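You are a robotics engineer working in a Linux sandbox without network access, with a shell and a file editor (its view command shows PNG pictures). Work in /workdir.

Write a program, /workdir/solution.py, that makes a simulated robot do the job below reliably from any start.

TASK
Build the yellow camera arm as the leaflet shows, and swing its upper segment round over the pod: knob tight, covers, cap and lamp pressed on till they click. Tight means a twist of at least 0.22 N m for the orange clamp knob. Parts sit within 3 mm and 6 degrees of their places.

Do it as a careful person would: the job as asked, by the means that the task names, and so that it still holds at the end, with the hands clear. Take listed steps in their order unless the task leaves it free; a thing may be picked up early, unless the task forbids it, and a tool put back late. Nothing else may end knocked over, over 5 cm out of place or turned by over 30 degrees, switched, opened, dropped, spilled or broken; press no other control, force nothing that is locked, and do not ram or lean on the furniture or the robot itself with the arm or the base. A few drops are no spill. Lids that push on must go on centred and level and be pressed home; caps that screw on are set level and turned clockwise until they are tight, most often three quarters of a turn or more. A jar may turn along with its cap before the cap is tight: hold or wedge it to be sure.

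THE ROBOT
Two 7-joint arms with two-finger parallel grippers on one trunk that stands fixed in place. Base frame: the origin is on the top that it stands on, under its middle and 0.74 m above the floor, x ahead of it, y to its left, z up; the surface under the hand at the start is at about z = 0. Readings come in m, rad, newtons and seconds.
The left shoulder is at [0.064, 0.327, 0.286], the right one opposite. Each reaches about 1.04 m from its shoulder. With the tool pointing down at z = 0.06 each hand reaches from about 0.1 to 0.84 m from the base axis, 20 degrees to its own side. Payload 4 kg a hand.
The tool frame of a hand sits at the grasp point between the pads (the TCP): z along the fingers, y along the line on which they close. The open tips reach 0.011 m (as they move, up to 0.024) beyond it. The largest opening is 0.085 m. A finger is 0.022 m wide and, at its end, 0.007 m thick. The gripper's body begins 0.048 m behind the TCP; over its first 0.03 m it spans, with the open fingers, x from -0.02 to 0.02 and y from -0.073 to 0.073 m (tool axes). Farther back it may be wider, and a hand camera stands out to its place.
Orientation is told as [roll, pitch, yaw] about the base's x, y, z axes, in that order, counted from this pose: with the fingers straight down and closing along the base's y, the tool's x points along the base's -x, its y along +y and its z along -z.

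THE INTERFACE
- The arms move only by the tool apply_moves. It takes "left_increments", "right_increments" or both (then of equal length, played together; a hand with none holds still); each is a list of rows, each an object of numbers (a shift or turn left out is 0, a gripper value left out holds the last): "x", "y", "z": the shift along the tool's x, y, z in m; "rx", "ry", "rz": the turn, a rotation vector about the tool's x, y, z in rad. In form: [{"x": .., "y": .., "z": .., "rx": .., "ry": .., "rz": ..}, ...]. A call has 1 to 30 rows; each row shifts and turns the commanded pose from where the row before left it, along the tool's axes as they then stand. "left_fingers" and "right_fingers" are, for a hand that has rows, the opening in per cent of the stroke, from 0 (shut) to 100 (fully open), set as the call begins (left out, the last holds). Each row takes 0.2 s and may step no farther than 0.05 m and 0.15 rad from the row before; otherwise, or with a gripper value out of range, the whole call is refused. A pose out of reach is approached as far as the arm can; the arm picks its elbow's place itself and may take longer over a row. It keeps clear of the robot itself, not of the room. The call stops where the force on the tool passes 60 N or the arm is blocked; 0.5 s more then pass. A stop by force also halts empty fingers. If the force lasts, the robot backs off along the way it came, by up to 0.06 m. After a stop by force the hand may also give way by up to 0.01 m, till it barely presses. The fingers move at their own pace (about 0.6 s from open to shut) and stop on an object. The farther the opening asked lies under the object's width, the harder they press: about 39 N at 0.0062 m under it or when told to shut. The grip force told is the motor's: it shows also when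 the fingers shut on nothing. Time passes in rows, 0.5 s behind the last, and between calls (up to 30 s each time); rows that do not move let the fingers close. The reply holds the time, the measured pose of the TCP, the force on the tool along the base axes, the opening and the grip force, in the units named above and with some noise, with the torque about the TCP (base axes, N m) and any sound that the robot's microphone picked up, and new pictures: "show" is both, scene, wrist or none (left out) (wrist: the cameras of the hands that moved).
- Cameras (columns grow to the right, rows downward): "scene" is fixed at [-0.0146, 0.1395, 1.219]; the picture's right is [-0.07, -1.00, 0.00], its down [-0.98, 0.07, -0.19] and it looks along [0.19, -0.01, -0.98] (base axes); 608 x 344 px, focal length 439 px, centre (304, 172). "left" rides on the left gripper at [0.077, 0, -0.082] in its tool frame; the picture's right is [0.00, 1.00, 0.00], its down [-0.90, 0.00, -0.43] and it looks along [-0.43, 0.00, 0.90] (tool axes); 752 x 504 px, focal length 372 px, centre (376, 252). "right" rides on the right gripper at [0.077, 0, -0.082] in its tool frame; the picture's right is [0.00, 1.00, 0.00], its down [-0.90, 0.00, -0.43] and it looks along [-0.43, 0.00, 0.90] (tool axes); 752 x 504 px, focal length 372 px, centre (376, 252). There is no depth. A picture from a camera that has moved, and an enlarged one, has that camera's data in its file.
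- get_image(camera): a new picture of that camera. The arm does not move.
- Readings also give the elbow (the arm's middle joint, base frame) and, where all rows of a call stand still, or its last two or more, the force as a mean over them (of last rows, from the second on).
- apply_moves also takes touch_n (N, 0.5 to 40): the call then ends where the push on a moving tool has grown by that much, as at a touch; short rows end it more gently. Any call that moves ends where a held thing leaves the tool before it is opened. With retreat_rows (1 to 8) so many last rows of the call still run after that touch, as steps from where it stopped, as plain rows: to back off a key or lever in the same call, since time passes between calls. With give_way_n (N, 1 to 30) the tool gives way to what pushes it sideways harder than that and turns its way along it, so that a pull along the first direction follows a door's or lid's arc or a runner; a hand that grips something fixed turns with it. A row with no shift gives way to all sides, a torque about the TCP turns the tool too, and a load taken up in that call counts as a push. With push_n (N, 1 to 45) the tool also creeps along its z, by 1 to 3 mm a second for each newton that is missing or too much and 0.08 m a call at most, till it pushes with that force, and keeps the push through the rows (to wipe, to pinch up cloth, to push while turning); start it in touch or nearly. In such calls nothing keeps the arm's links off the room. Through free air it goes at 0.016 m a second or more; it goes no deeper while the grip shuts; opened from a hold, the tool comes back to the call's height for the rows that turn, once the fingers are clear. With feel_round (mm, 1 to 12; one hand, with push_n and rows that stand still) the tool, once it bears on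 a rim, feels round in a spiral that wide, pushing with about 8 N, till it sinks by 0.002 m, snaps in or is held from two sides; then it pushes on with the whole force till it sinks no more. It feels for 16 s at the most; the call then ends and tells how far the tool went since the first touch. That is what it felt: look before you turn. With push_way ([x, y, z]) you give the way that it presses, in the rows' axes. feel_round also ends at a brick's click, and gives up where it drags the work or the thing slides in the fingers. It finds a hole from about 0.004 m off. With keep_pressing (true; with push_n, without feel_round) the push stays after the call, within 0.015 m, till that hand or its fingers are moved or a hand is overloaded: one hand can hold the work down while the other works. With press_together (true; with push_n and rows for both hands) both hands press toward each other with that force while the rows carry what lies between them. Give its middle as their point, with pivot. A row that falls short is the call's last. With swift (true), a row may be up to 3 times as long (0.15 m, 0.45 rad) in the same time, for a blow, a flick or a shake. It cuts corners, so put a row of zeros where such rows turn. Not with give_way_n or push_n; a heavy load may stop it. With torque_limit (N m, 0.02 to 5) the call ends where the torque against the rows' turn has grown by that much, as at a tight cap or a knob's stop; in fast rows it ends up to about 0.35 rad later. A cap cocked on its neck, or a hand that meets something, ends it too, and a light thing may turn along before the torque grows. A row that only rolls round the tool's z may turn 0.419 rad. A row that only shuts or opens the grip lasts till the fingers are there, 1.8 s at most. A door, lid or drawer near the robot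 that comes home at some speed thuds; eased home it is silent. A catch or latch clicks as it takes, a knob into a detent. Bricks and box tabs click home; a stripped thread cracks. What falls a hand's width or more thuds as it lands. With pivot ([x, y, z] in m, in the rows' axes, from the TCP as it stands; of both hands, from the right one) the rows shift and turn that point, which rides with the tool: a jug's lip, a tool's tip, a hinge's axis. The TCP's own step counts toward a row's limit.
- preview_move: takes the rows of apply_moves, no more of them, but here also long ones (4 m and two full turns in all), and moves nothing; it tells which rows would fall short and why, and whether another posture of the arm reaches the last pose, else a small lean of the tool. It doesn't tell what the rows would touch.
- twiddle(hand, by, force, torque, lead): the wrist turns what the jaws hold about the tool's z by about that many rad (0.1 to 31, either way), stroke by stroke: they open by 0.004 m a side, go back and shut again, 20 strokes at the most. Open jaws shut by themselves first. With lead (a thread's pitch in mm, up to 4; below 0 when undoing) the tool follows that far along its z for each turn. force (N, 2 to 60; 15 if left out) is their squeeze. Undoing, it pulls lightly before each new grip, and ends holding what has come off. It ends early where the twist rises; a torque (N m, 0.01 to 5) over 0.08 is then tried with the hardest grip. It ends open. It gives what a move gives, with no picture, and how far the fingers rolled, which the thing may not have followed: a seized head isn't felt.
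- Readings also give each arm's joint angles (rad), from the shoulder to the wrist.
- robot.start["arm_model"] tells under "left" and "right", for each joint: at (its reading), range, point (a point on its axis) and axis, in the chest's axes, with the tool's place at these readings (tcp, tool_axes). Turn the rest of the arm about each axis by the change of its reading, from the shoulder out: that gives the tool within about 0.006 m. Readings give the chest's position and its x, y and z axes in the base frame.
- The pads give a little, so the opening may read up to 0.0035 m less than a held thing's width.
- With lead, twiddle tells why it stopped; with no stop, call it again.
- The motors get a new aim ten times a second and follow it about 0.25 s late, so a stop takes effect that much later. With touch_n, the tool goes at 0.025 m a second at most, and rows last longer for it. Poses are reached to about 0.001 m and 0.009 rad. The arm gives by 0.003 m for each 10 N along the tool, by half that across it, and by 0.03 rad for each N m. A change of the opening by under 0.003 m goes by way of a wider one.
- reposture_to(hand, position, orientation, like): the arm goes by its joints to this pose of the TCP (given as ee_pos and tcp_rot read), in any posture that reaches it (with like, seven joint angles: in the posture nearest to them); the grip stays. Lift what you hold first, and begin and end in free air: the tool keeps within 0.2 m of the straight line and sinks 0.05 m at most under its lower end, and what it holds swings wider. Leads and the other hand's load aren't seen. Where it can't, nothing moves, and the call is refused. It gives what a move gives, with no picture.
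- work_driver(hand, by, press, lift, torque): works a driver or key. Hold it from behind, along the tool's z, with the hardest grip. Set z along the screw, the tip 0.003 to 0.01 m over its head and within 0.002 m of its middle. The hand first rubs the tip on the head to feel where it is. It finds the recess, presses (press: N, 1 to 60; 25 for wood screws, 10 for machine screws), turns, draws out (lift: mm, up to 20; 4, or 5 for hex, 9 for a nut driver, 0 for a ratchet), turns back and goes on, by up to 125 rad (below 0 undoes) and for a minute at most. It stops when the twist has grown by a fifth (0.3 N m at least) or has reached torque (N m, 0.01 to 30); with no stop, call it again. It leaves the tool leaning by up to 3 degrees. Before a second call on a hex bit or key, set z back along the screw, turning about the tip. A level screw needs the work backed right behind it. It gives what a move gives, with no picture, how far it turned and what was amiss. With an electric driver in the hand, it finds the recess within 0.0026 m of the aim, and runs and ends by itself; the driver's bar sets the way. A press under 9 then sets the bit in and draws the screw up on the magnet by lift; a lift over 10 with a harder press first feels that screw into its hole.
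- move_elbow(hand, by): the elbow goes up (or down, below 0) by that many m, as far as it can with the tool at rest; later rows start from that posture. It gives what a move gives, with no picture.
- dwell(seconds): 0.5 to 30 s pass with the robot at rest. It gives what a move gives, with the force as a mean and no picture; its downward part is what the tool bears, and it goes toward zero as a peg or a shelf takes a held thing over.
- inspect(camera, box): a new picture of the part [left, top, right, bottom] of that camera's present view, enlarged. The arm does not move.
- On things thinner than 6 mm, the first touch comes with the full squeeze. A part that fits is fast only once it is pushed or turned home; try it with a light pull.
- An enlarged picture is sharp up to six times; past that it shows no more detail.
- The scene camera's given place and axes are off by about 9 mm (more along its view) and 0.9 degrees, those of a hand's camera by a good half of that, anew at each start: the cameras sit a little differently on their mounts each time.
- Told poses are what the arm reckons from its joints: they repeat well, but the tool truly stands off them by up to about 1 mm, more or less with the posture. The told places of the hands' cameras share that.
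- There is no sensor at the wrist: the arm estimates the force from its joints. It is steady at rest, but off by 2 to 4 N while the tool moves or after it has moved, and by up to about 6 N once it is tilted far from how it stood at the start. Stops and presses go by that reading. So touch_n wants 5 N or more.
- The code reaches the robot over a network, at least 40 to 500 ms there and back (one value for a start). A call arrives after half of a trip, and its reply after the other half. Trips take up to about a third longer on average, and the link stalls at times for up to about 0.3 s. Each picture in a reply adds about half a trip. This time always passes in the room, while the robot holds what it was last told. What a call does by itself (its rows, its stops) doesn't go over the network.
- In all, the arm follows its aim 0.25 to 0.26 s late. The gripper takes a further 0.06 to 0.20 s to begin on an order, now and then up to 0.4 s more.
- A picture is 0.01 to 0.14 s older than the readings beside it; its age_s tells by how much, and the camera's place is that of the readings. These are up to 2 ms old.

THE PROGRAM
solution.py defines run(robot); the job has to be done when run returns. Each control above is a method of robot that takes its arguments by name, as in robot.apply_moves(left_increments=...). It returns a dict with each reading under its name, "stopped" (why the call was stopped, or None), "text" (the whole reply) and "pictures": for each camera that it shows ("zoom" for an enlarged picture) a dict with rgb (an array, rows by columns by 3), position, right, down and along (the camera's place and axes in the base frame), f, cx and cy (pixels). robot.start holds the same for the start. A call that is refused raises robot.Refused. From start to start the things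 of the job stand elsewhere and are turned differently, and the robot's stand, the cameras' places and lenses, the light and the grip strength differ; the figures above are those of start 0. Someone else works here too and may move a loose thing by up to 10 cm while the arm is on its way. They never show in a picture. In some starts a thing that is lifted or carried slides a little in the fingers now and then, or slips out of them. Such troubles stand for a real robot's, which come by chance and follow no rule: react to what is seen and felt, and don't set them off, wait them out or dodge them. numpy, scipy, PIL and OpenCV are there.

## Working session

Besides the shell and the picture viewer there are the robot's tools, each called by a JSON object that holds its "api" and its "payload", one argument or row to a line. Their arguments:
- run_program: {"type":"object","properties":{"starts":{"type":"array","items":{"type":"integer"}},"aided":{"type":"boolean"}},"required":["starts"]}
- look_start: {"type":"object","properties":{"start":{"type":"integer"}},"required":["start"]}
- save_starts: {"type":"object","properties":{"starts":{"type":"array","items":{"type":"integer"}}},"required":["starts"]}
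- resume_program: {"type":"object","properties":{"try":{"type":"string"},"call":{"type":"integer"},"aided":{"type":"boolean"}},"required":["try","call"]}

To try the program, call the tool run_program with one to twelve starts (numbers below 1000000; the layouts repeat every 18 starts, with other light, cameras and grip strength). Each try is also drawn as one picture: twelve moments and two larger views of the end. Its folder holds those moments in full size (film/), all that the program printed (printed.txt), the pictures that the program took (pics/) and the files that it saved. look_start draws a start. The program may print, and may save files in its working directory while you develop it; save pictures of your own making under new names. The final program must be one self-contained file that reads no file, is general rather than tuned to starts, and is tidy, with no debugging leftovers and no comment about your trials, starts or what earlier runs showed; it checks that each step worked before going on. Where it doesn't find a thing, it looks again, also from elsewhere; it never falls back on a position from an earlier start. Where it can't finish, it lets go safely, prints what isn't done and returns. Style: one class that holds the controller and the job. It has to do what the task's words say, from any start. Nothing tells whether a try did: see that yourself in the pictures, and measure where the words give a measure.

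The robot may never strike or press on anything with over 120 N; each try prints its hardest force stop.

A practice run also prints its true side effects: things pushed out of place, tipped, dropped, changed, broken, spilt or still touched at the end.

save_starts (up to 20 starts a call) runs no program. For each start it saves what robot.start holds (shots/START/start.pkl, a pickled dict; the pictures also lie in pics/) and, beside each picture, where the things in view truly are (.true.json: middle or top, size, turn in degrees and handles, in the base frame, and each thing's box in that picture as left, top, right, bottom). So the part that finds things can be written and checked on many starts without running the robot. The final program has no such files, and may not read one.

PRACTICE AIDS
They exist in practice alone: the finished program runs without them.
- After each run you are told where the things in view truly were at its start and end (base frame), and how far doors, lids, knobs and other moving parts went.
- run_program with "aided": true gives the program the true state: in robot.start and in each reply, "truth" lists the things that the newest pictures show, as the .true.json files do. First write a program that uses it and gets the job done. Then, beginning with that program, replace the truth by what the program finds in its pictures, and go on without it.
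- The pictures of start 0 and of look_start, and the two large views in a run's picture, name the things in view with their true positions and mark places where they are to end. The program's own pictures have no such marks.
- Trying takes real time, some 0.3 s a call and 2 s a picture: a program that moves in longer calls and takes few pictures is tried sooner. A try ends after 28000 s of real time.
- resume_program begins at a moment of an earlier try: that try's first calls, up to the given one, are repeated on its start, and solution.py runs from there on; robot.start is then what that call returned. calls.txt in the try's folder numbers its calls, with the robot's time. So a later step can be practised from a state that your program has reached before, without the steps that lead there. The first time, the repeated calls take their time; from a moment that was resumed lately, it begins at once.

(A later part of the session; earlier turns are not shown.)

```bash
cd /workdir/dev; cat src/40_edges* src/50_finding*
```

```text
    # ---- Pictures

    @staticmethod
    def view_of(arm, picture):
        image = cv2.GaussianBlur(np.sqrt(picture['rgb'].astype('f4') / 255), (0, 0), 0.7)
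        return Record(pose=arm.pose @ arm.lens, f=picture['f'], centre=np.array([picture['cx'], picture['cy']]) - 0.5,
                      rgb=picture['rgb'], image=image, tool=arm.pose,
                      gripper=GRIPPER_BOXES + (0, arm.width / 2, fingertip(arm.width)))

    def look(self, arm, points=None):
        """A picture from the resting hand: whole, or enlarged to the part that holds these points."""
        self.call('dwell', seconds=0.5)
        if points is None:
            return self.view_of(arm, self.robot.get_image(camera=arm.side)['pictures'][arm.side])
        whole = Record(pose=arm.pose @ arm.lens, f=arm.first_view.f, centre=arm.first_view.centre)
        size = np.array(arm.first_view.rgb.shape[1::-1])
        pixels = np.clip(self.pixels(whole, points), 0, size)
        half = size * min(0.5, np.max((np.ptp(pixels, axis=0) / 2 + 25) / size))
        middle = np.clip((pixels.min(0) + pixels.max(0)) / 2, half, size - half)
        box = np.round([*(middle - half), *(middle + half)]).astype(int).tolist()
        return self.view_of(arm, self.robot.inspect(camera=arm.side, box=box)['pictures']['zoom'])

    @staticmethod
    def painted(view, name):
        """Which pixels have the colour of a thing."""
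        tints = cv2.cvtColor(view.image * WHITE_BALANCE, cv2.COLOR_RGB2HSV)
        tints[..., 0] -= 360 * (tints[..., 0] > 300)
        return cv2.inRange(tints, *COLOURS[name].ranges).astype('f4') / 255

    @staticmethod
    def pixels(view, points):
        local = (points - view.pose[:3, 3]) @ view.pose[:3, :3]
        return view.centre + view.f * local[..., :2] / np.maximum(local[..., 2:], 0.01)

    @staticmethod
    def on_level(view, pixels, height):
        """Where the rays through these pixels meet a level plane."""
        rays = (pixels - view.centre) / view.f @ view.pose[:3, :2].T + view.pose[:3, 2]
        return view.pose[:3, 3] + rays * (height - view.pose[2, 3]) / np.minimum(rays[..., 2:], -0.01)

    def in_sight(self, view, points, border=3):
        """Whether points are in the picture and not behind the gripper."""
        pixels = self.pixels(view, points)
        framed = np.all((pixels > border) & (pixels < np.array(view.rgb.shape[1::-1]) - border), -1)
        eye = carry(inv(view.tool), view.pose[:3, 3])[0] * (1, 0, 1)
        rays = carry(inv(view.tool), points) - eye
        rays[..., 1] = abs(rays[..., 1]) + 1e-9
        for corners in view.gripper:
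            one, other = (corners[0] - eye) / rays, (corners[1] - eye) / rays
            enters, leaves = np.minimum(one, other).max(-1), np.maximum(one, other).min(-1)
            framed &= (enters > leaves) | (enters > 0.99) | (leaves < 0)
        return framed

    # ---- Fitting shapes to the edges in pictures

    @staticmethod
    def inside(shape, points):
        filled = np.zeros(points.shape[:-1], bool)
        for s in shape:
            near = np.nonzero((points[..., 2] > s.low) & (points[..., 2] < s.high))
            local = points[near] - s.at
            nearest = np.clip(local[:, :2] + abs(local[:, 1:2]) * (s.taper, 0), -s.core, s.core)
            radial = np.maximum(norm(local[:, :2] - nearest, axis=1) - s.taper * nearest[:, 0], 0)
            hit = s.section[((local[:, 2] - s.low) / GRAIN + 0.5).astype(int),
                            np.minimum(radial / GRAIN + (0 if s.hollow else 1.5), s.section.shape[1] - 1).astype(int)]
            filled[near] = filled[near] & ~hit if s.hollow else filled[near] | hit
        return filled

    @staticmethod
    def contours(s, eye, spacing):
        """Points and directions along the sharp edges and the outline of one solid, seen from `eye`."""
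        def shares(length):
            count = int(round(length / spacing))
            return (np.arange(count) + 0.5) / max(count, 1)

        sides = np.diff(s.profile, axis=0, append=s.profile[:1])
        normals = sides[:, ::-1] * (1, -1) / norm(sides, axis=1, keepdims=True)
        corners = np.array([(1, 1), (-1, 1), (-1, -1), (1, -1)]) * s.core
        bounds = np.arange(5) * np.pi / 2 + np.array([0, 1, 0, -1, 0]) * np.arcsin(s.taper)
        eye = eye - s.at
        found = []
        for (radius, height), side, normal, before in zip(s.profile, sides, normals, np.roll(normals, 1, 0)):
            if radius == 0:
                continue
            angles, centres = [], []
            for corner, following, first, last in zip(corners, np.roll(corners, -1, 0), bounds, bounds[1:]):
                arc, straight = shares(radius * np.pi / 2), shares(norm(following - corner))
                angles += [first + arc * (last - first), last + 0 * straight]
                centres += [corner + 0 * arc[:, None], corner + straight[:, None] * (following - corner)]
                away, here = eye[:2] - corner, radius + s.taper * corner[0]
                if abs(normal[0]) < 0.2:
                    continue
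                cosine = (here - normal[1] * (eye[2] - height) / normal[0]) / (norm(away) + 1e-9)
                for angle in heading(away) + np.array([1, -1]) * np.arccos(cosine) if abs(cosine) < 1 else ():
                    if first <= angle % (2 * np.pi) < last:
                        out, along = np.array([np.cos(angle), np.sin(angle)]), shares(norm(side))[:, None]
                        way = np.array([*side[0] * out, side[1]])
                        found.append(np.hstack([(*(corner + here * out), height) + along * way,
                                                0 * along + way / norm(way)]))
            angles, centres = np.concatenate(angles), np.concatenate(centres)
            out = np.stack([np.cos(angles), np.sin(angles)], 1)
            rim = centres + (radius + s.taper * centres[:, :1]) * out
            sight = np.stack([np.sum((eye[:2] - rim) * out, 1), eye[2] - height + 0 * angles], 1)
            edge = ((sight @ normal) * (sight @ before) < 0) | (normal @ before < 0.8)
            found.append(np.column_stack([rim, height + 0 * angles, -out[:, 1], out[:, 0], 0 * angles])[edge])
        return np.vstack(found) + (*s.at, 0, 0, 0)

    def edges_from(self, eye, bodies, spacing, hiders=(), wanted=None):
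        """Points and directions, in the base frame, along those edges of the bodies that show from `eye`."""
        edges = []
        for shape, pose in bodies:
            local = np.vstack([self.contours(s, carry(inv(pose), eye)[0], spacing) for s in shape])
            edges.append(np.hstack([carry(pose, local[:, :3]), local[:, 3:] @ pose[:3, :3].T]))
        edges = np.vstack(edges)
        edges = edges[wanted(edges[:, :3])] if wanted else edges
        edges = edges[::len(edges) // 1200 + 1]
        toward = (eye - edges[:, :3]) / norm(eye - edges[:, :3], axis=1, keepdims=True)
        rays = edges[:, None, :3] + RAY_STEPS[:, None] * toward[:, None]
        hidden = abs(np.sum(toward * edges[:, 3:], 1)) > 0.97
        for shape, pose in [*bodies, *hiders]:
            hidden |= self.inside(shape, carry(inv(pose), rays)).any(1)
        return edges[~hidden]

    def visible_edges(self, view, bodies, hiders, near):
        """The edges that a view shows within a distance of a point, which `near` pairs."""
        eye = view.pose[:3, 3]
        spacing = np.clip(5 * norm(eye - near[0]) / view.f, 0.001, 0.004)
        return self.edges_from(eye, bodies, spacing, hiders,
                               lambda points: (norm(points - near[0], axis=1) < near[1]) & self.in_sight(view, points))

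    @staticmethod
    def edge_field(image, blur):
        """A complex number for each pixel: up to 1 on a clear edge, with twice the angle of its normal."""
        across, down = (cv2.Sobel(image, cv2.CV_32F, *order, scale=1 / 8) for order in ((1, 0), (0, 1)))
        parts = np.sum(across ** 2 - down ** 2, 2), 2 * np.sum(across * down, 2)
        energy = np.sum(across ** 2 + down ** 2, 2) + 0.03 ** 2
        even, odd = (cv2.GaussianBlur(part / energy, (0, 0), blur) for part in parts)
        return even + np.complex64(1j) * odd

    def picture_edges(self, view, edges, frame):
        """Pixels and normals of edges, and how the pixels move with the six motions of a frame."""
        points = edges[:, :3]
        pixels = self.pixels(view, points)
        along = self.pixels(view, points + 1e-4 * edges[:, 3:]) - pixels
        normals = along[:, ::-1] * (1, -1) / norm(along, axis=1, keepdims=True)
        moved = self.pixels(view, carry(frame @ motion(1e-5 * np.eye(6)) @ inv(frame), points))
        return pixels, normals, np.moveaxis(moved - pixels, 0, -1) / 1e-5

    @staticmethod
    def nearest_edges(view, pixels, normals, reach):
        """For each pixel the way along its normal to the likeliest edge, and that edge's strength up to 1."""
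        offsets = np.arange(-int(4 * reach) - 3, int(4 * reach) + 4) / 2
        spots = pixels[:, None] + offsets[:, None] * normals[:, None]
        colours = sum(cv2.remap(view.image, (spots + side * normals[:, None, ::-1] * (1, -1)).astype('f4'), None,
                                cv2.INTER_LINEAR, borderMode=cv2.BORDER_REPLICATE) for side in (-1.3, 0, 1.3)) / 3
        slope = norm(colours[:, 2:] - colours[:, :-2], axis=2)
        left, peak, right, offsets = slope[:, :-2], slope[:, 1:-1], slope[:, 2:], offsets[2:-2]
        strength = peak ** 2 / (peak ** 2 + 0.025 ** 2) * ((peak >= left) & (peak > right))
        best = np.arange(len(pixels)), (strength * np.exp(-0.5 * (offsets / reach) ** 2)).argmax(1)
        between = (right - left)[best] / np.maximum((2 * peak - left - right)[best], 1e-9) / 4
        return offsets[best[1]] + np.clip(between, -0.25, 0.25), strength[best]

    def search_edges(self, view, edges, frame, spread):
        """The motion of a frame, within twice its spread, that lays the most edge points on edges."""
        pixels, normals, moves = self.picture_edges(view, edges[::len(edges) // 250 + 1], frame)
        rates = np.sqrt(np.mean(np.sum(moves ** 2, 1), 0))
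        ranges, best, expected = 2 * spread * rates, np.zeros(6), np.exp(-2j * heading(normals)).astype('c8')
        while True:
            stride = 1.5
            while np.prod(2 * (ranges // stride) + 1) > 4000:
                stride *= 1.1
            grid = [np.linspace(-r, r, 2 * int(r // stride) + 1) * (r >= stride) for r in ranges]
            steps = best + np.stack(np.meshgrid(*grid), -1).reshape(-1, 6) / rates
            spots = [pixels[:, i].astype('f4') + steps.astype('f4') @ moves[:, i].T.astype('f4') for i in (0, 1)]
            size = view.rgb.shape[1::-1]
            low = [int(np.clip(s.min() - 3, 0, n - 8)) for s, n in zip(spots, size)]
            high = [int(np.clip(s.max() + 4, a + 8, n)) for s, n, a in zip(spots, size, low)]
            field = self.edge_field(view.image[low[1]:high[1], low[0]:high[0]], stride / 2.5)
            u, v = (np.clip(s - a + 0.5, 0, b - a - 1).astype(int) for s, a, b in zip(spots, low, high))
            scores = np.maximum((field[v, u] * expected).real, 0).mean(1)
            best = steps[np.argmax(scores * (1 - 0.012 * np.sum((steps / np.maximum(spread, 1e-9)) ** 2, 1)))]
            if stride < 2 or np.all(ranges <= 2.2 * stride):
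                return best
            ranges = np.minimum(ranges, 2.2 * stride)

    def fit(self, sights, frame, spread, hiders=(), within=1.0, search=True):
        """Moves bodies together till their edges lie on those in the pictures.

        `sights` pairs views with their bodies, and `spread` is the doubt about each of the six motions of
        `frame`. Only edges `within` that distance of the frame count. The result has the move in the base
        frame, the share of edge points that found an edge, their number, and the doubt that is left.
        """
        spread, step = np.array(spread, float), np.zeros(6)
        result = Record(move=np.eye(4), step=step, support=0.0, count=0, doubt=spread)
        for stage in ['search'] * search + ['settle']:
            start = frame @ motion(step) @ inv(frame)
            near = (start @ frame)[:3, 3], within
            seen = [(view, self.visible_edges(view, [(shape, start @ pose) for shape, pose in bodies], hiders, near))
                    for view, bodies in sights]
            seen = [(view, edges) for view, edges in seen if len(edges) > 8]
            if not seen:
                return result
            if stage == 'search':
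                step = self.search_edges(*seen[0], frame, spread)
        for reach in np.geomspace(2, 0.7, 7):
            move = frame @ motion(step) @ inv(frame) @ inv(start)
            rows, gaps, strengths = [], [], []
            for view, edges in seen:
                moved = np.hstack([carry(move, edges[:, :3]), edges[:, 3:] @ move[:3, :3].T])
                pixels, normals, moves = self.picture_edges(view, moved, frame)
                gap, strength = self.nearest_edges(view, pixels, normals, reach)
                rows.append(np.einsum('ni,nij->nj', normals, moves) * spread)
                gaps.append(gap)
                strengths.append(strength)
            rows, gaps, strengths = np.vstack(rows), np.concatenate(gaps), np.concatenate(strengths)
            weights = 0.3 * strengths * np.exp(-0.5 * (gaps / reach) ** 2)
            doubt = inv(rows.T * weights @ rows + np.eye(6))
            step = step + spread * (doubt @ (rows.T @ (weights * gaps) - step / np.maximum(spread, 1e-9)))
        return Record(move=frame @ motion(step) @ inv(frame), step=step, count=len(gaps),
                      support=np.mean(strengths * (abs(gaps) < 1.2)), doubt=spread * np.sqrt(np.diag(doubt)))

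    def calibrate(self, arm, view):
        """Finds where a hand's camera truly sits from the look of its open fingers, and corrects the view."""
        own = Record(**{**vars(view), 'pose': LENS, 'tool': np.eye(4), 'gripper': ()})
        fingers = turn('z', [0, np.pi]) @ shift(0, arm.width / 2, fingertip(arm.width)) @ turn('x', -np.pi / 2)
        frame, move = shift(z=0.005) @ turn('y', -41 * DEG), np.eye(4)
        for spread in ((7, 7, 8, 0, 0, 0), (0.7, 0.7, 2, 0, 6, 8), (0.5, 0.5, 1, 6, 6, 6)):
            found = self.fit([(own, [(FINGER, move @ pose) for pose in fingers])], move @ frame, np.array(spread) * MM)
            move = found.move @ move
        if found.support > arm.lens_support:
            arm.lens, arm.lens_support = inv(move) @ LENS, found.support
        view.pose = view.tool @ arm.lens

    # ---- Finding things

    @functools.cache
    def template(self, name, lean):
        """The edges of a resting thing from above, at the level where most of them lie."""
        shape, rest = SHAPES[name], turn('y', lean * DEG)
        rest = shift(*-self.bounds(name, rest).mean(0)[:2], -self.lowest(name, rest)) @ rest
        edges = self.edges_from(np.array([0, 0, 0.3]), [(shape, rest)], 0.0015)
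        near = np.exp(-((edges[:, 2] - edges[:, 2:3]) / 0.007) ** 2)
        best = np.argmax(near.sum(1) * (0.02 + edges[:, 2]) ** 0.3)
        reach = norm(edges[:, :2], axis=1).max()
        turned = lean % 180 or shape[0].core.any()
        yaws = np.arange(0, 180 if name in ('short', 'long') else 360, 7.5 if turned else 360) * DEG
        return Record(points=edges[:, :2] @ (1, 1j), values=-near[best] / near[best].sum() * np.exp(2j * heading(edges[:, 3:])),
                      level=edges[best, 2], rest=rest, reach=reach, cell=np.clip(reach / 20, 0.0017, 0.007), yaws=yaws)

    def candidates(self, view, name, lean=0, count=3):
        """The poses in which the edges and the colour of a resting thing suit a view best."""
        template, colour = self.template(name, lean), self.painted(view, name)
        cell, eye = template.cell, view.pose[:3, 3]
        spots = self.on_level(view, np.argwhere(colour[::3, ::3])[:, ::-1] * 3, template.level)
        spots = spots[(norm(spots - eye, axis=1) < 1.7 * eye[2]) & self.in_sight(view, spots), :2]
        if len(spots) < 4:
            return []
        low = spots.min(0) - 2 * template.reach
        size = [next_fast_len(int(span / cell)) for span in spots.max(0) + 2 * template.reach - low]
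        points = np.dstack(np.broadcast_arrays(*np.meshgrid(*(a + cell * np.arange(n) for a, n in zip(low, size))), template.level))
        pixels, shown = self.pixels(view, points).astype('f4'), self.in_sight(view, points, 6)
        sharp = cv2.GaussianBlur(view.image, (0, 0), max(0.3, 0.4 * cell * view.f / (eye[2] - template.level)))
        flat, colour, mat = (cv2.remap(image, pixels, None, cv2.INTER_LINEAR) for image in (sharp, colour, self.painted(view, 'mat')))
        span = int(2 * template.reach / cell)
        weight = np.minimum(cv2.blur(colour * shown, (span, span)) / 0.04, 1) * (1 + cv2.blur(mat, (2 * span, 2 * span)))
        field = fft2(self.edge_field(flat, 0.8) * shown)
        scores = []
        for yaw in template.yaws:
            spots, mask = template.points * np.exp(1j * yaw) / cell, np.zeros(size[::-1], 'c8')
            np.add.at(mask, (np.round(spots.imag).astype(int) % size[1], np.round(spots.real).astype(int) % size[0]),
                      template.values * np.exp(2j * yaw))
            scores.append(ifft2(field * fft2(mask).conj()).real * weight)
        scores, found = np.array(scores), []
        while len(found) < count and scores.max() > 0.25:
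            k, v, u = np.unravel_index(scores.argmax(), scores.shape)
            found.append(shift(*points[v, u, :2]) @ turn('z', template.yaws[k]) @ template.rest)
            scores[np.cos(template.yaws - template.yaws[k]) > -0.5, max(v - span // 3, 0):v + span // 3, max(u - span // 3, 0):u + span // 3] = 0
        return found

    def outline(self, view, name, pose):
        """The pixels that a thing covers, and the share of its edges that is in sight."""
        eye = carry(inv(pose), view.pose[:3, 3])[0]
        points = carry(pose, np.vstack([self.contours(s, eye, 0.004)[:, :3] for s in SHAPES[name] if not s.hollow]))
        mask = np.zeros(view.rgb.shape[:2], np.uint8)
        cv2.fillConvexPoly(mask, cv2.convexHull(np.round(self.pixels(view, points)).astype(np.int32)), 1)
        return mask, self.in_sight(view, points).mean()

    def frame_of(self, name, pose):
        """A level frame in the middle of a thing, with x along its length."""
        return shift(*self.bounds(name, pose).mean(0)) @ turn('z', heading(pose[:, 2 * self.lies(pose)]))

    @staticmethod
    def lies(pose):
        return int(abs(pose[2, 2]) < 0.7)

    def over_plate(self, point, margin=0.0):
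        return np.all(abs(carry(inv(self.poses['rig']), point) - PLATE.at)[..., :2] < PLATE.core + margin, -1)

    def sighting(self, view, name, pose):
        """Fits a thing that rests near this pose, and scores it by its edges, its colour and the mat round it."""
        middle = self.bounds(name, pose).mean(0)
        raised = self.over_plate(middle)[0]
        pose = shift(*(view.pose[:3, 3] - middle) * raised * PLATE.high / view.pose[2, 3]) @ pose
        spread, turned = 0.002 + 0.002 * (name == 'arm'), self.lies(pose) or SHAPES[name][0].core.any()
        found = self.fit([(view, [(SHAPES[name], pose)])], self.frame_of(name, pose),
                         (spread, spread, 0.002 * self.lies(pose), 0, 0, 0.04 * turned))
        pose = found.move @ pose
        mask, shown = self.outline(view, name, pose)
        around = cv2.dilate(mask, np.ones((9, 9), np.uint8)) - mask
        colour = min(1, cv2.mean(self.painted(view, name), mask)[0] / COLOURS[name].share)
        mat = max(cv2.mean(self.painted(view, 'mat'), around)[0], 0.5 * raised)
        return Record(name=name, pose=pose, middle=self.bounds(name, pose).mean(0),
                      score=found.support * colour * shown * (0.5 + 0.5 * mat))

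    def best_sightings(self):
        """For each loose thing its best sighting, where no better one of another thing has that spot."""
        best = {}
        for each in sorted(self.sightings, key=lambda sighting: -sighting.score):
            if each.name not in best and all(norm((each.middle - other.middle)[:2]) > 0.025 for other in best.values()):
                best[each.name] = each
        return best

    def forget(self, name):
        """Drops what was seen of a thing, and of anything on its spot."""
        middle = self.bounds(name, self.poses.pop(name)).mean(0)
        self.sightings = [each for each in self.sightings if each.name != name and norm((each.middle - middle)[:2]) > 0.025]
        self.last_seen[name] = middle
        self.loose.discard(name)

    def lose(self, name):
        self.forget(name)
        self.loose.add(name)

    def notice(self, view):
        """Notes the loose things that a view shows."""
        seen = [self.sighting(view, name, pose) for name in sorted(self.loose) for lean in LEANS.get(name, (0,))
                for pose in self.candidates(view, name, lean)]
        seen = [each for each in seen if each.score > 0.38]
        self.sightings += seen
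        self.poses = {name: pose for name, pose in self.poses.items() if name not in self.loose}
        self.poses.update({name: each.pose for name, each in self.best_sightings().items()})
        self.chart(view, [each for each in seen if each.name in self.poses and norm(each.pose[:3, 3] - self.poses[each.name][:3, 3]) < 0.015])

    def chart(self, view, known):
        """Maps the bare mat behind the plate; from the first unknown thing backwards all counts as taken."""
        bare = self.painted(view, 'mat')
        for each in known:
            bare = np.maximum(bare, cv2.dilate(self.outline(view, each.name, each.pose)[0], np.ones((9, 9), np.uint8)))
        cells = carry(self.poses['rig'], REAR)
        shown = cv2.remap(bare, self.pixels(view, cells).astype('f4'), None, cv2.INTER_LINEAR)
        self.bare |= (shown > 0.5) & self.in_sight(view, cells)
        taken = cv2.morphologyEx((~self.bare).astype(np.uint8), cv2.MORPH_OPEN, np.ones((3, 3), np.uint8))
        self.clutter = CELL * (cv2.distanceTransform(1 - np.maximum.accumulate(taken), cv2.DIST_L2, 5) - 0.5)

    def view_at(self, point, distance, points=None):
        """Takes whichever empty hand suits best over a point and returns what it sees, if any gets there."""
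        yaws, leans = np.meshgrid(np.arange(0, 360, 30) * DEG + self.random.uniform(0, 0.5), np.array([0, -14, -28, 15]) * DEG)
        cameras = shift(*point) @ turn('z', yaws.ravel()) @ DOWN @ turn('x', leans.ravel() + 0.1) @ shift(z=-distance)
        sight = np.array([(*carry(LENS, np.array([0, 0, z]))[0], 0.03) for z in np.arange(0.12, distance - 0.12, 0.05)])
        options = []
        for arm in self.arms:
            q, slack = self.inverse(arm, cameras @ turn('x', -0.1) @ inv(LENS))
            usable = (slack > 0.1) & (self.clearance(arm, q, FULLY_OPEN, with_other=False) > 0.03) & (arm.held is None)
            blocked = np.clip(0.04 - self.clearance(arm, q, arm.width, sight.reshape(-1, 4)), 0, 0.05)
            costs = 0.4 * norm(q - arm.q, axis=1) + 3 * abs(leans.ravel() + 0.1) + 60 * blocked
            options += [(cost, arm, posture) for cost, posture in zip(costs[usable], q[usable])]
        if not options:
            return None
        _, arm, q = min(options, key=lambda option: option[0])
        self.travel(arm, q)
        if arm.width < FULLY_OPEN - 0.005:
            self.set_fingers(arm, FULLY_OPEN)
        return self.look(arm, points)

    def spot_rig(self, view):
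        """Looks for the rig in one view and notes it if it shows clearly."""
        for pose in self.candidates(view, 'rig'):
            found = self.fit([(view, [(SHAPES['rig'], pose)])], pose @ shift(-0.05, -0.1), (0.004, 0.004, 0, 0, 0, 0.03))
            if found.support > 0.65 and found.count > 300:
                self.poses['rig'] = found.move @ pose
                return True
        return False

    def find_rig(self):
        """Calibrates the cameras and finds the rig, turning the hands about where they are if need be."""
        for arm in self.arms:
            arm.first_view = self.view_of(arm, self.robot.start['pictures'][arm.side])
            self.calibrate(arm, arm.first_view)
        if any(self.spot_rig(arm.first_view) for arm in self.arms):
            return
        for roll in (0, 1.5, -1.5):
            for arm in self.arms:
                self.travel(arm, self.tucked(arm.q[0], roll))
                view = self.look(arm)
                self.calibrate(arm, view)
                if self.spot_rig(view):
                    return
        raise RuntimeError('the base plate is not in sight')

    def look_over(self, spot):
        """Looks down on a spot of the bench from well above, and notes what is there."""
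        view = self.view_at(spot, 0.42)
        if view is not None:
            self.notice(view)

    def search(self, name):
        """Looks about till a loose thing shows clearly, beginning round the spot where it was last."""
        spots, near = carry(self.poses['rig'], SURVEY), self.last_seen.get(name)
        if near is not None:
            spots = np.array([near * (1, 1, 0), *spots[np.argsort(norm(spots - near, axis=1))]])
        for spot in [*spots, *spots + self.random.uniform(-0.12, 0.12, spots.shape) * (1, 1, 0)]:
            best = self.best_sightings().get(name)
            if best and best.score > 0.55:
                return
            self.look_over(spot)

    def survey(self):
        """Finds the rig, then the parts and whatever else stands on the bench."""
        self.find_rig()
        for arm in self.arms:
            self.notice(arm.first_view)
        for spot in carry(self.poses['rig'], SURVEY):
            self.look_over(spot)
        for name in PARTS:
            self.search(name)
```

```bash
cd /workdir/dev; cat src/60_handling* src/70_job*
```

```text
    # ---- Choosing grasps

    @staticmethod
    def bounds(name, pose):
        """The corners of the box round a part."""
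        low = np.min([s.at + (*-s.core - s.radius, s.low) for s in SHAPES[name]], 0)
        high = np.max([s.at + (*s.core + s.radius, s.high) for s in SHAPES[name]], 0)
        return carry(pose, np.stack(np.meshgrid(*zip(low, high)), -1).reshape(-1, 3))

    @staticmethod
    def lowest(name, pose):
        """The height of a round or upright part's lowest point."""
        return pose[2, 3] + min((s.profile @ (-norm(pose[2, :2]), pose[2, 2])).min() for s in SHAPES[name] if not s.hollow)

    def grasps(self, name, tilt, direct):
        """Tool poses that take a part from where it is, with the closing line level."""
        pose, spec = self.poses[name], PARTS[name]
        drop = 0.0035 + 0.0075 * (np.cos(tilt) + abs(np.sin(tilt)))
        if self.lies(pose):
            middles = carry(pose, np.array([0, 0, spec.pinch]))
            middles[:, 2] += max(0, 0.0015 + drop - spec.width / 2)
            yaws = heading(pose[:, 2]) + np.array([0, np.pi])
        else:
            places = np.unique(spec.along * np.array([1] if direct else [1, 0.75, 0.5, 0.25]))
            middles = (pose @ shift(places, 0, spec.tips))[:, :3, 3] + (0, 0, drop)
            yaws = heading(pose[:, 0]) + np.linspace(0, 2 * np.pi, max(len(spec.turns), 2 - direct), endpoint=False)
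        tools = turn('z', yaws) @ DOWN @ turn('y', tilt) @ shift(z=0.011 - fingertip(spec.width))
        return (shift(*middles.T)[:, None] @ tools).reshape(-1, 4, 4)

    def rate(self, arm, ways, width, skip):
        """Postures along ways (rows of poses that begin in the tightest place), and what each way costs."""
        q, slack = self.inverse(arm, ways.reshape(-1, 4, 4))
        q, slack = q.reshape(*ways.shape[:2], 7), slack.reshape(ways.shape[:2]).min(1)
        costs = np.full(len(ways), np.inf)
        usable = (slack > 0.06) & (abs(np.diff(q, axis=1)).max((1, 2)) < 1.2)
        if usable.any():
            clear = self.clearance(arm, q[usable].reshape(-1, 7), width, skip=skip, with_other=False)
            clear = clear.reshape(-1, ways.shape[1])
            tight = np.clip(1 - clear[:, 1:].min(1) / 0.009, 0, None)
            costs[usable] = np.where(clear.min(1) > -0.0003, 6 * tight ** 2 + 8 * np.maximum(0.22 - slack[usable], 0), np.inf)
        return q, costs + 0.05 * norm(q[:, -1] - arm.q, axis=1) + 4 * np.maximum(q[:, 0, 0] - 1.6, 0) + 0.3 * arm.parked

    @staticmethod
    def cheapest(options):
        return min((option for option in options if option.cost < np.inf), key=lambda option: option.cost, default=None)

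    @staticmethod
    def pick_ways(tools):
        """For each grasp the poses back along the fingers to where the hand looks, and the one that lifts."""
        back = tools[:, None] @ shift(z=[0, -0.008, -0.03, -0.075])
        return np.concatenate([back, shift(z=0.06) @ tools[:, None]], 1)

    def best_place(self, arm, name, hold):
        """The cheapest way down to a part's place; it ends above and aside, where the camera sees past the part."""
        spec, options = PARTS[name], []
        tools = shift(z=spec.drop) @ self.poses[spec.base] @ spec.place @ spec.turns @ inv(hold)
        away = self.poses['rig'][:3, 0] if name == 'arm' else tools[:, :3, 0] * (1, 1, 0)
        for aside, high in ((-0.08, 0.035), (0.08, 0.035), (0, 0.035)) if name == 'arm' else ((-0.02, 0.035), (-0.02, 0.075)):
            ways = shift(z=np.array([0, 0, 0.5, 1, 1]) * (spec.entry - spec.drop) + (0, 0.008, 0.004, 0.01, high)) @ tools[:, None]
            ways[:, -1, :3, 3] += aside * away
            q, costs = self.rate(arm, ways, spec.width + 0.008, {name})
            room = self.clearance(arm, q[:, -1], spec.width, self.load_balls(name, hold), {name}, with_other=False)
            costs += 3 * (1 + tools[:, 2, 2]) + np.where(room > 0.004, len(options), np.inf)
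            options.append(Record(cost=costs.min(), way=ways[costs.argmin()], q=q[costs.argmin()]))
            if options[-1].cost < 1 + len(options):
                break
        return min(options, key=lambda option: option.cost)

    def plan(self, name, direct):
        """The cheapest way for a hand to take a part: `direct` to its place, or just away from where it is."""
        options = []
        for tilt in TILTS[:1 if direct and name == 'knob' else None]:
            ways = self.pick_ways(self.grasps(name, tilt, direct))
            for arm in self.arms:
                q, costs = self.rate(arm, ways, PARTS[name].width + 0.014, {name})
                for i in np.argsort(costs)[:1 if len(ways) > 2 else 2]:
                    cost = costs[i] + 2 * abs(tilt)
                    if cost < min([np.inf] + [option.cost for option in options]):
                        cost += self.best_place(arm, name, inv(ways[i, 0]) @ self.poses[name]).cost if direct else 0
                        options.append(Record(arm=arm, way=ways[i], q=q[i], cost=cost))
        return self.cheapest(options)

    def free_spot(self, arm):
        """A way to set the held part down on the mat, if possible such that it can be taken to its place next."""
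        name, count = arm.held, 3000
        rests = np.array([self.template(name, lean).rest for lean in self.random.choice(LEANS.get(name, (0,)), count)])
        spots = self.poses['rig'] @ shift(*self.random.uniform((-0.38, -0.6), (0, 0.4), (count, 2)).T)
        poses = spots @ turn('z', self.random.uniform(-np.pi, np.pi, count)) @ rests @ turn('z', -heading(arm.hold[2]))
        balls = self.load_balls(name, np.eye(4))
        centres = carry(poses, balls[:, :3])
        room = (self.thing_distance(arm, centres, (), False) - balls[:, 3]).min(1)
        depths = carry(inv(self.poses['rig']), centres)[..., 0]
        poses = poses[(room > 0.025) & (depths.min(1) > -0.42) & ((depths + balls[:, 3]).max(1) < 0.02)][:400]
        ways = self.pick_ways(poses @ inv(arm.hold))
        q, costs = self.rate(arm, ways, PARTS[name].width + 0.014, ())
        costs += 3 * (1 + ways[:, 0, 2, 2])
        options = []
        for i in np.argsort(costs + self.random.uniform(0, 2, len(costs)))[:60]:
            self.poses[name] = poses[i]
            onward = self.plan(name, True)
            options.append(Record(way=ways[i], q=q[i], cost=costs[i] + (onward.cost if onward else 20)))
            if len(options) > 15 and min(option.cost for option in options) < 20:
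                break
        del self.poses[name]
        return self.cheapest(options)

    # ---- Handling parts

    @staticmethod
    def abreast(arm, pose):
        """A pose raised or lowered to the tool's present height."""
        return shift(z=arm.pose[2, 3] - pose[2, 3]) @ pose

    def set_fingers(self, arm, opening):
        return self.play(arm, [np.zeros(6)], opening=opening)

    def refit(self, view, name, pose, spread, frame=None, within=1.0):
        """Fits one thing to a view; all the others near it only hide it."""
        frame = self.frame_of(name, pose) if frame is None else frame
        others = {**self.poses, **{arm.held: arm.pose @ arm.hold for arm in self.arms if arm.held}}
        hiders = [(SHAPES[other], at) for other, at in others.items() if other != name and norm(at[:3, 3] - frame[:3, 3]) < 0.3]
        found = self.fit([(view, [(SHAPES[name], pose)])], frame, spread, hiders, within)
        found.pose = found.move @ pose
        return found

    def confirm(self, view, name, spread):
        """Corrects the pose of a loose part from a close view, and returns the correction."""
        found = self.refit(view, name, self.poses[name], spread)
        if found.support < 0.45:
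            self.lose(name)
            raise RuntimeError(f'the {name} is not where it was seen')
        sunk = max(0, -self.lowest(name, found.pose))
        sight = view.pose[:3, 3] - self.bounds(name, found.pose).mean(0)
        move = shift(*sight * sunk / sight[2]) @ found.move
        self.poses[name] = move @ self.poses[name]
        return move

    def fetch(self, name):
        """Finds a loose part and takes it; returns the arm and whether it can go on to the part's place."""
        spec = PARTS[name]
        self.search(name)
        if name not in self.poses:
            raise RuntimeError(f'the {name} is not in sight')
        corners = self.bounds(name, self.poses[name])
        spread = (0.003, 0.003, 0, 0, 0, 0.03 * (len(spec.turns) < 3))
        if self.lies(self.poses[name]):
            view = self.view_at(corners.mean(0), 0.24, corners)
            spread = (0.003, 0.003, 0.003, 0, 0.06, 0.05)
            if view is not None:
                self.confirm(view, name, spread)
                spread = (0.001, 0.001, 0.003, 0, 0.06, 0.02)
        direct = self.plan(name, True)
        plan = direct or self.plan(name, False)
        if plan is None:
            self.lose(name)
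            raise RuntimeError(f'no hand can get at the {name}')
        arm = plan.arm
        self.set_fingers(arm, spec.width + 0.014)
        self.travel(arm, plan.q[3])
        tool = self.confirm(self.look(arm, corners), name, spread) @ plan.way[0]
        self.glide(arm, tool @ shift(z=-0.02))
        self.glide(arm, tool, pace=0.006, touch_n=8)
        if norm(arm.pose[:3, 3] - tool[:3, 3]) < 0.004:
            self.set_fingers(arm, spec.shut_to)
        if arm.grip < 1 or abs(arm.width - spec.width) > 0.004:
            self.set_fingers(arm, spec.width + 0.014)
            self.glide(arm, plan.way[3], pace=0.02)
            self.lose(name)
            raise RuntimeError(f'the fingers missed the {name}')
        arm.held, arm.hold = name, inv(arm.pose) @ self.poses[name]
        arm.hold[1, 3] -= carry(arm.hold, np.array([spec.along, 0, spec.pinch]))[0, 1]
        self.forget(name)
        self.glide(arm, shift(z=0.06) @ arm.pose, pace=0.02)
        return arm, direct is not None

    def check_hold(self, arm, view):
        """Measures how the held part sits in the fingers; returns how far that is from what was thought."""
        pose, pads = arm.pose @ arm.hold, arm.pose @ shift(z=0.012)
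        found = self.refit(view, arm.held, pose, (0.0015, 0.0007, 0.001, 0.004, 0.03, 0.004), pads)
        if found.support < 0.55:
            wide = self.refit(view, arm.held, pose, (0.005, 0.0007, 0.005, 0, 0.15, 0), pads)
            wide = self.refit(view, arm.held, wide.pose, (0.0015, 0.0007, 0.002, 0.004, 0.04, 0.004), pads)
            found = wide if wide.support > found.support + 0.08 else found
        arm.hold = inv(arm.pose) @ found.pose
        return norm(self.bounds(arm.held, found.pose) - self.bounds(arm.held, pose), axis=1).max()

    def let_go(self, arm, then):
        """Opens the fingers and draws the hand up and on to a pose; the part is taken to stay as it is."""
        name, arm.held = arm.held, None
        self.poses[name] = arm.pose @ arm.hold
        self.set_fingers(arm, PARTS[name].width + 0.01)
        self.glide(arm, shift(z=then[2, 3] - arm.pose[2, 3]) @ arm.pose, then, pace=0.015)

    def set_down(self, arm):
        """Puts the held part on a free spot of the mat."""
        name = arm.held
        self.check_hold(arm, self.look(arm, self.bounds(name, arm.pose @ arm.hold)))
        spot = self.free_spot(arm)
        if spot is None:
            raise RuntimeError(f'there is no spot to set the {name} down')
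        self.travel(arm, spot.q[-1])
        self.glide(arm, shift(z=0.015) @ spot.way[0], pace=0.02)
        self.glide(arm, shift(z=-0.002) @ spot.way[0], pace=0.003, touch_n=6)
        self.let_go(arm, spot.way[-1])
        self.lose(name)

    def push(self, arm, force, **options):
        return self.play(arm, [np.zeros(6)] * 8, push_n=force, push_way=(-arm.pose[2, :3]).tolist(), **options)

    def seat(self, arm, tool):
        """Lowers the held part till the tool has this pose, by feel if need be; returns the height that is left.

        Each new touch starts from where the last one left the hand, so the part slides down a chamfer. The
        yellow arm is held far from its bore and would bind on the post, unless its elbow end is kept up.
        """
        name, spec = arm.held, PARTS[arm.held]
        entry, aim = spec.entry - spec.drop, tool
        for first in (True, False, False, False):
            bore = aim @ arm.hold @ shift(BORE)
            aim = bore @ turn('y', 1.1 * DEG * (name == 'arm')) @ inv(bore) @ aim
            if first:
                self.glide(arm, self.abreast(arm, aim), shift(z=entry + 0.006) @ aim, pace=0.015)
            self.glide(arm, self.abreast(arm, aim), shift(z=0 if spec.drop else -0.003) @ aim, pace=0.003, touch_n=10)
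            gap = (arm.pose @ inv(tool) @ bore)[2, 3] - bore[2, 3] if name == 'arm' else arm.pose[2, 3] - tool[2, 3]
            if gap < spec.proud + 0.002:
                return gap
            aim = shift(z=-gap) @ arm.pose
        if name != 'arm':
            self.push(arm, 15, feel_round=3)
            gap = arm.pose[2, 3] - tool[2, 3]
        return gap

    def click_home(self, arm):
        """Pushes harder and harder till the click is heard."""
        for force in (13, 17, 22, 28, 35):
            if 'snap' not in self.heard:
                self.push(arm, force)
        return 'snap' in self.heard

    def press(self, name, goal):
        """Presses a part that stands proud of its place home with the fingertips; returns the hand."""
        spec, top = PARTS[name], PRESS_SPOTS[name]
        tilts, yaws = (grid.ravel() for grid in np.meshgrid(TILTS[:3], np.arange(0, 360, 30) * DEG))
        tools = goal @ shift(top[0], 0, top[1] + 0.011 * abs(np.sin(tilts))) @ turn('z', yaws) @ DOWN @ turn('y', tilts) @ shift(z=-fingertip(top[2]))
        ways = shift(z=np.array([0.003, 0.012, spec.entry + 0.01, spec.entry + 0.04])) @ tools[:, None]
        options = []
        for arm in self.arms:
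            q, costs = self.rate(arm, ways, top[2], {name, 'lower', 'upper'})
            costs += 5 * abs(tilts)
            options.append(Record(arm=arm, cost=costs.min(), way=ways[costs.argmin()], q=q[costs.argmin()]))
        plan = self.cheapest(options)
        if plan is None:
            raise RuntimeError(f'no hand can press on the {name}')
        arm = plan.arm
        self.travel(arm, plan.q[-1])
        self.set_fingers(arm, top[2])
        self.glide(arm, shift(z=self.poses[name][2, 3] - goal[2, 3]) @ plan.way[1], pace=0.01)
        self.glide(arm, shift(z=-0.006) @ plan.way[0], pace=0.003, touch_n=10)
        if name in CLICKING:
            self.click_home(arm)
        for force in (20, 35):
            if arm.pose[2, 3] > plan.way[0][2, 3] - 0.001:
                self.push(arm, force)
        self.glide(arm, plan.way[-1], pace=0.015)
        self.set_fingers(arm, spec.width + 0.01)
        return arm

    def put(self, arm):
        """Takes the held part over its place, measures both there, and puts it in."""
        name, spec = arm.held, PARTS[arm.held]
        for _ in range(3):
            place = self.best_place(arm, name, arm.hold)
            if place.cost == np.inf:
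                raise RuntimeError(f'the {name} sits badly in the fingers')
            self.travel(arm, place.q[-1])
            goal = shift(z=-spec.drop) @ place.way[0] @ arm.hold
            mouth = shift(*carry(goal, np.array([BORE * (name == 'arm'), 0, spec.entry]))[0])
            view = self.look(arm, np.vstack([self.bounds(name, arm.pose @ arm.hold), self.bounds(name, goal), mouth[:3, 3]]))
            if self.check_hold(arm, view) < 0.006:
                break
        base = self.refit(view, spec.base, self.poses[spec.base], (0.002, 0.002, 0.0007, 0, 0, 0.003), mouth, 0.09)
        if base.support > 0.4:
            self.poses[spec.base], goal = base.pose, base.move @ goal
        self.heard = ''
        gap = self.seat(arm, shift(z=spec.drop) @ goal @ inv(arm.hold))
        if gap > (0.04 if name == 'arm' else spec.proud + 0.003):
            self.glide(arm, shift(z=place.way[-1, 2, 3] - arm.pose[2, 3]) @ arm.pose, pace=0.01)
            raise RuntimeError(f'the {name} did not go in')
        home = self.click_home(arm) if name in CLICKING else gap < spec.proud + 0.003
        if name == 'knob':
            level = shift(*goal[:2, 3], (goal @ inv(arm.hold))[2, 3]) @ turn('z', heading(arm.pose[:, 0])) @ DOWN
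            self.tighten(arm, level)
            self.glide(arm, shift(z=0.06) @ arm.pose, pace=0.015)
        else:
            self.let_go(arm, place.way[-1])
        if not home:
            arm = self.press(name, goal)
        self.check_place(arm, name, goal)

    def check_place(self, arm, name, goal):
        """Makes sure that a part that was let go sits in its place, looking from elsewhere if in doubt."""
        spec, corners = PARTS[name], self.bounds(name, goal)
        self.poses[name] = goal
        turned = 0.01 * (len(spec.turns) < 3)
        for distance in (0, 0.17, 0.24):
            view = self.view_at(corners.mean(0), distance, corners) if distance else self.look(arm, corners)
            found = view and self.refit(view, name, goal, (0.001, 0.001, 0.003, 0, 0, turned))
            if found and found.support > 0.42 and abs(found.step[2]) < 0.004:
                self.poses[name] = shift(z=-found.step[2]) @ found.pose
                return
        near = view and self.refit(view, name, shift(z=spec.entry / 2) @ goal, (0.004, 0.004, spec.entry / 3, 0, 0, 3 * turned))
        self.lose(name)
        if near and near.support > 0.5:
            self.poses[name] = near.pose
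            self.sightings.append(Record(name=name, pose=near.pose, middle=self.bounds(name, near.pose).mean(0), score=1))
        raise RuntimeError(f'the {name} does not show in its place')

    def tighten(self, arm, tool):
        """Screws the knob down in strokes, where the hand has room to turn, till it bears the twist."""
        name, arm.held = arm.held, None
        self.set_fingers(arm, 0.056)
        rolls = np.arange(-60, 61) / 10
        q, slack = self.inverse(arm, tool @ turn('z', rolls))
        tight = np.nonzero((slack < 0.1) | (self.clearance(arm, q, arm.width) < 0.003))[0]
        first, last = rolls[max([0, *tight[tight < 60] + 1])], rolls[min([120, *tight[tight > 60] - 1])]
        stroke = np.clip(last - first - 0.6, 0.5, 2.4)
        first, roll, turned = (first + last - stroke) / 2, 0.0, 0.0
        while turned < 65:
            lifted = shift(z=max(0.001, PARTS[name].proud - turned * PITCH / (2 * np.pi))) @ tool
            self.glide(arm, *lifted @ turn('z', np.linspace(roll, first, 3)[1:]))
            reply = self.call('twiddle', hand=arm.side, by=float(stroke), force=20, torque=0.32, lead=PITCH / MM)
            roll, turned = first + stroke, turned + reply['fingers rolled']
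            if reply['stopped']:
                break
        self.log('TIGHT', first, stroke, turned, reply['stopped'])

    # ---- The job

    def mount(self, name):
        """Gets one part into its place, trying anew after each trouble."""
        tries_in_hand = 0
        for _ in range(8):
            try:
                arm = next((arm for arm in self.arms if arm.held), None)
                direct = tries_in_hand < 2
                if arm is None:
                    (arm, direct), tries_in_hand = self.fetch(name), 0
                if direct:
                    tries_in_hand += 1
                    return self.put(arm)
                self.set_down(arm)
            except (RuntimeError, self.robot.Refused) as trouble:
                print(f'{trouble}; trying again')
        raise RuntimeError(f'the {name} could not be put in its place')

    def swing_way(self):
        """Poses of the upper segment from where it is to its detent, and back about the post till the head is over the pod."""
        upper, post = self.poses['upper'], shift(*self.poses['rig'][:3, 3])
        angle = (heading(upper[:, 0]) - heading(post[:, 3] - upper[:, 3]) + 1) % (2 * np.pi) - 1
        swung = upper @ turn('z', SWING - angle)
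        head, pod = (inv(post) @ pose for pose in (swung @ PARTS['sleeve'].place, self.poses['pod']))
        back = (heading(pod[:, 3]) - heading(head[:, 3]) + np.pi) % (2 * np.pi) - np.pi
        arc = upper @ turn('z', np.linspace(0, SWING - angle, 25))
        return np.array([*arc, post @ turn('z', back) @ inv(post) @ swung]), angle, back

    def swing(self):
        """Swings the upper segment round by its free end, and again for as long as a look shows it off."""
        for _ in range(6):
            way, options = self.swing_way()[0], []
            grips = np.array([shift(x, 0, 0.0405 + 0.011 * (np.cos(tilt) + abs(np.sin(tilt)))) @ turn('z', yaw) @ DOWN @ turn('y', tilt)
                              @ shift(z=-0.011) for x in (0.1, 0.07) for yaw in (0, np.pi) for tilt in TILTS[:5]])
            for arm, last in ((arm, last) for arm in self.arms for last in (26, 13)):
                ways = way[:last:4] @ grips[:, None]
                ways = np.concatenate([ways[:, :1], shift(z=0.06) @ ways[:, :1], ways[:, 1:], shift(z=0.06) @ ways[:, -1:]], 1)
                q, costs = self.rate(arm, ways, 0.056, {'upper'})
                costs += 6 * (1 + grips[:, 2, 2]) - 20 * grips[:, 0, 3] - 0.3 * last
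                options.append(Record(arm=arm, last=last, cost=costs.min(), q=q[costs.argmin()], grip=grips[costs.argmin()]))
            plan = self.cheapest(options)
            if plan is None:
                break
            arm = plan.arm
            self.set_fingers(arm, 0.056)
            self.travel(arm, plan.q[1])
            upper = self.poses['upper']
            found = self.refit(self.look(arm, self.bounds('upper', upper)), 'upper', upper, (0.003, 0.003, 0, 0, 0, 0.03))
            self.poses['upper'] = found.pose
            way, angle, back = self.swing_way()
            self.poses['lower'] = found.pose @ turn('z', -angle)
            self.log('SWING %.2f %.2f' % (angle / DEG, back / DEG))
            if found.support < 0.4:
                continue
            if angle > SWING - 1.5 * DEG and abs(back) < 0.4 * DEG:
                return
            self.glide(arm, way[0] @ plan.grip, pace=0.015)
            self.set_fingers(arm, 0.036)
            self.glide(arm, *way[1:plan.last][::1 if angle < SWING - 10 * DEG else 8] @ plan.grip)
            self.poses['upper'] = way[plan.last - 1]
            self.set_fingers(arm, 0.056)
            self.glide(arm, shift(z=0.06) @ arm.pose, pace=0.02)
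        raise RuntimeError('the upper segment does not stand over the pod')

    def build(self):
        if 'rig' not in self.poses:
            self.survey()
        while self.to_do:
            if self.to_do[0] == 'swing':
                self.swing()
            else:
                self.mount(self.to_do[0])
            if self.to_do.pop(0) == 'arm':
                self.poses['lower'] = self.poses['upper'] = self.poses.pop('arm')
```

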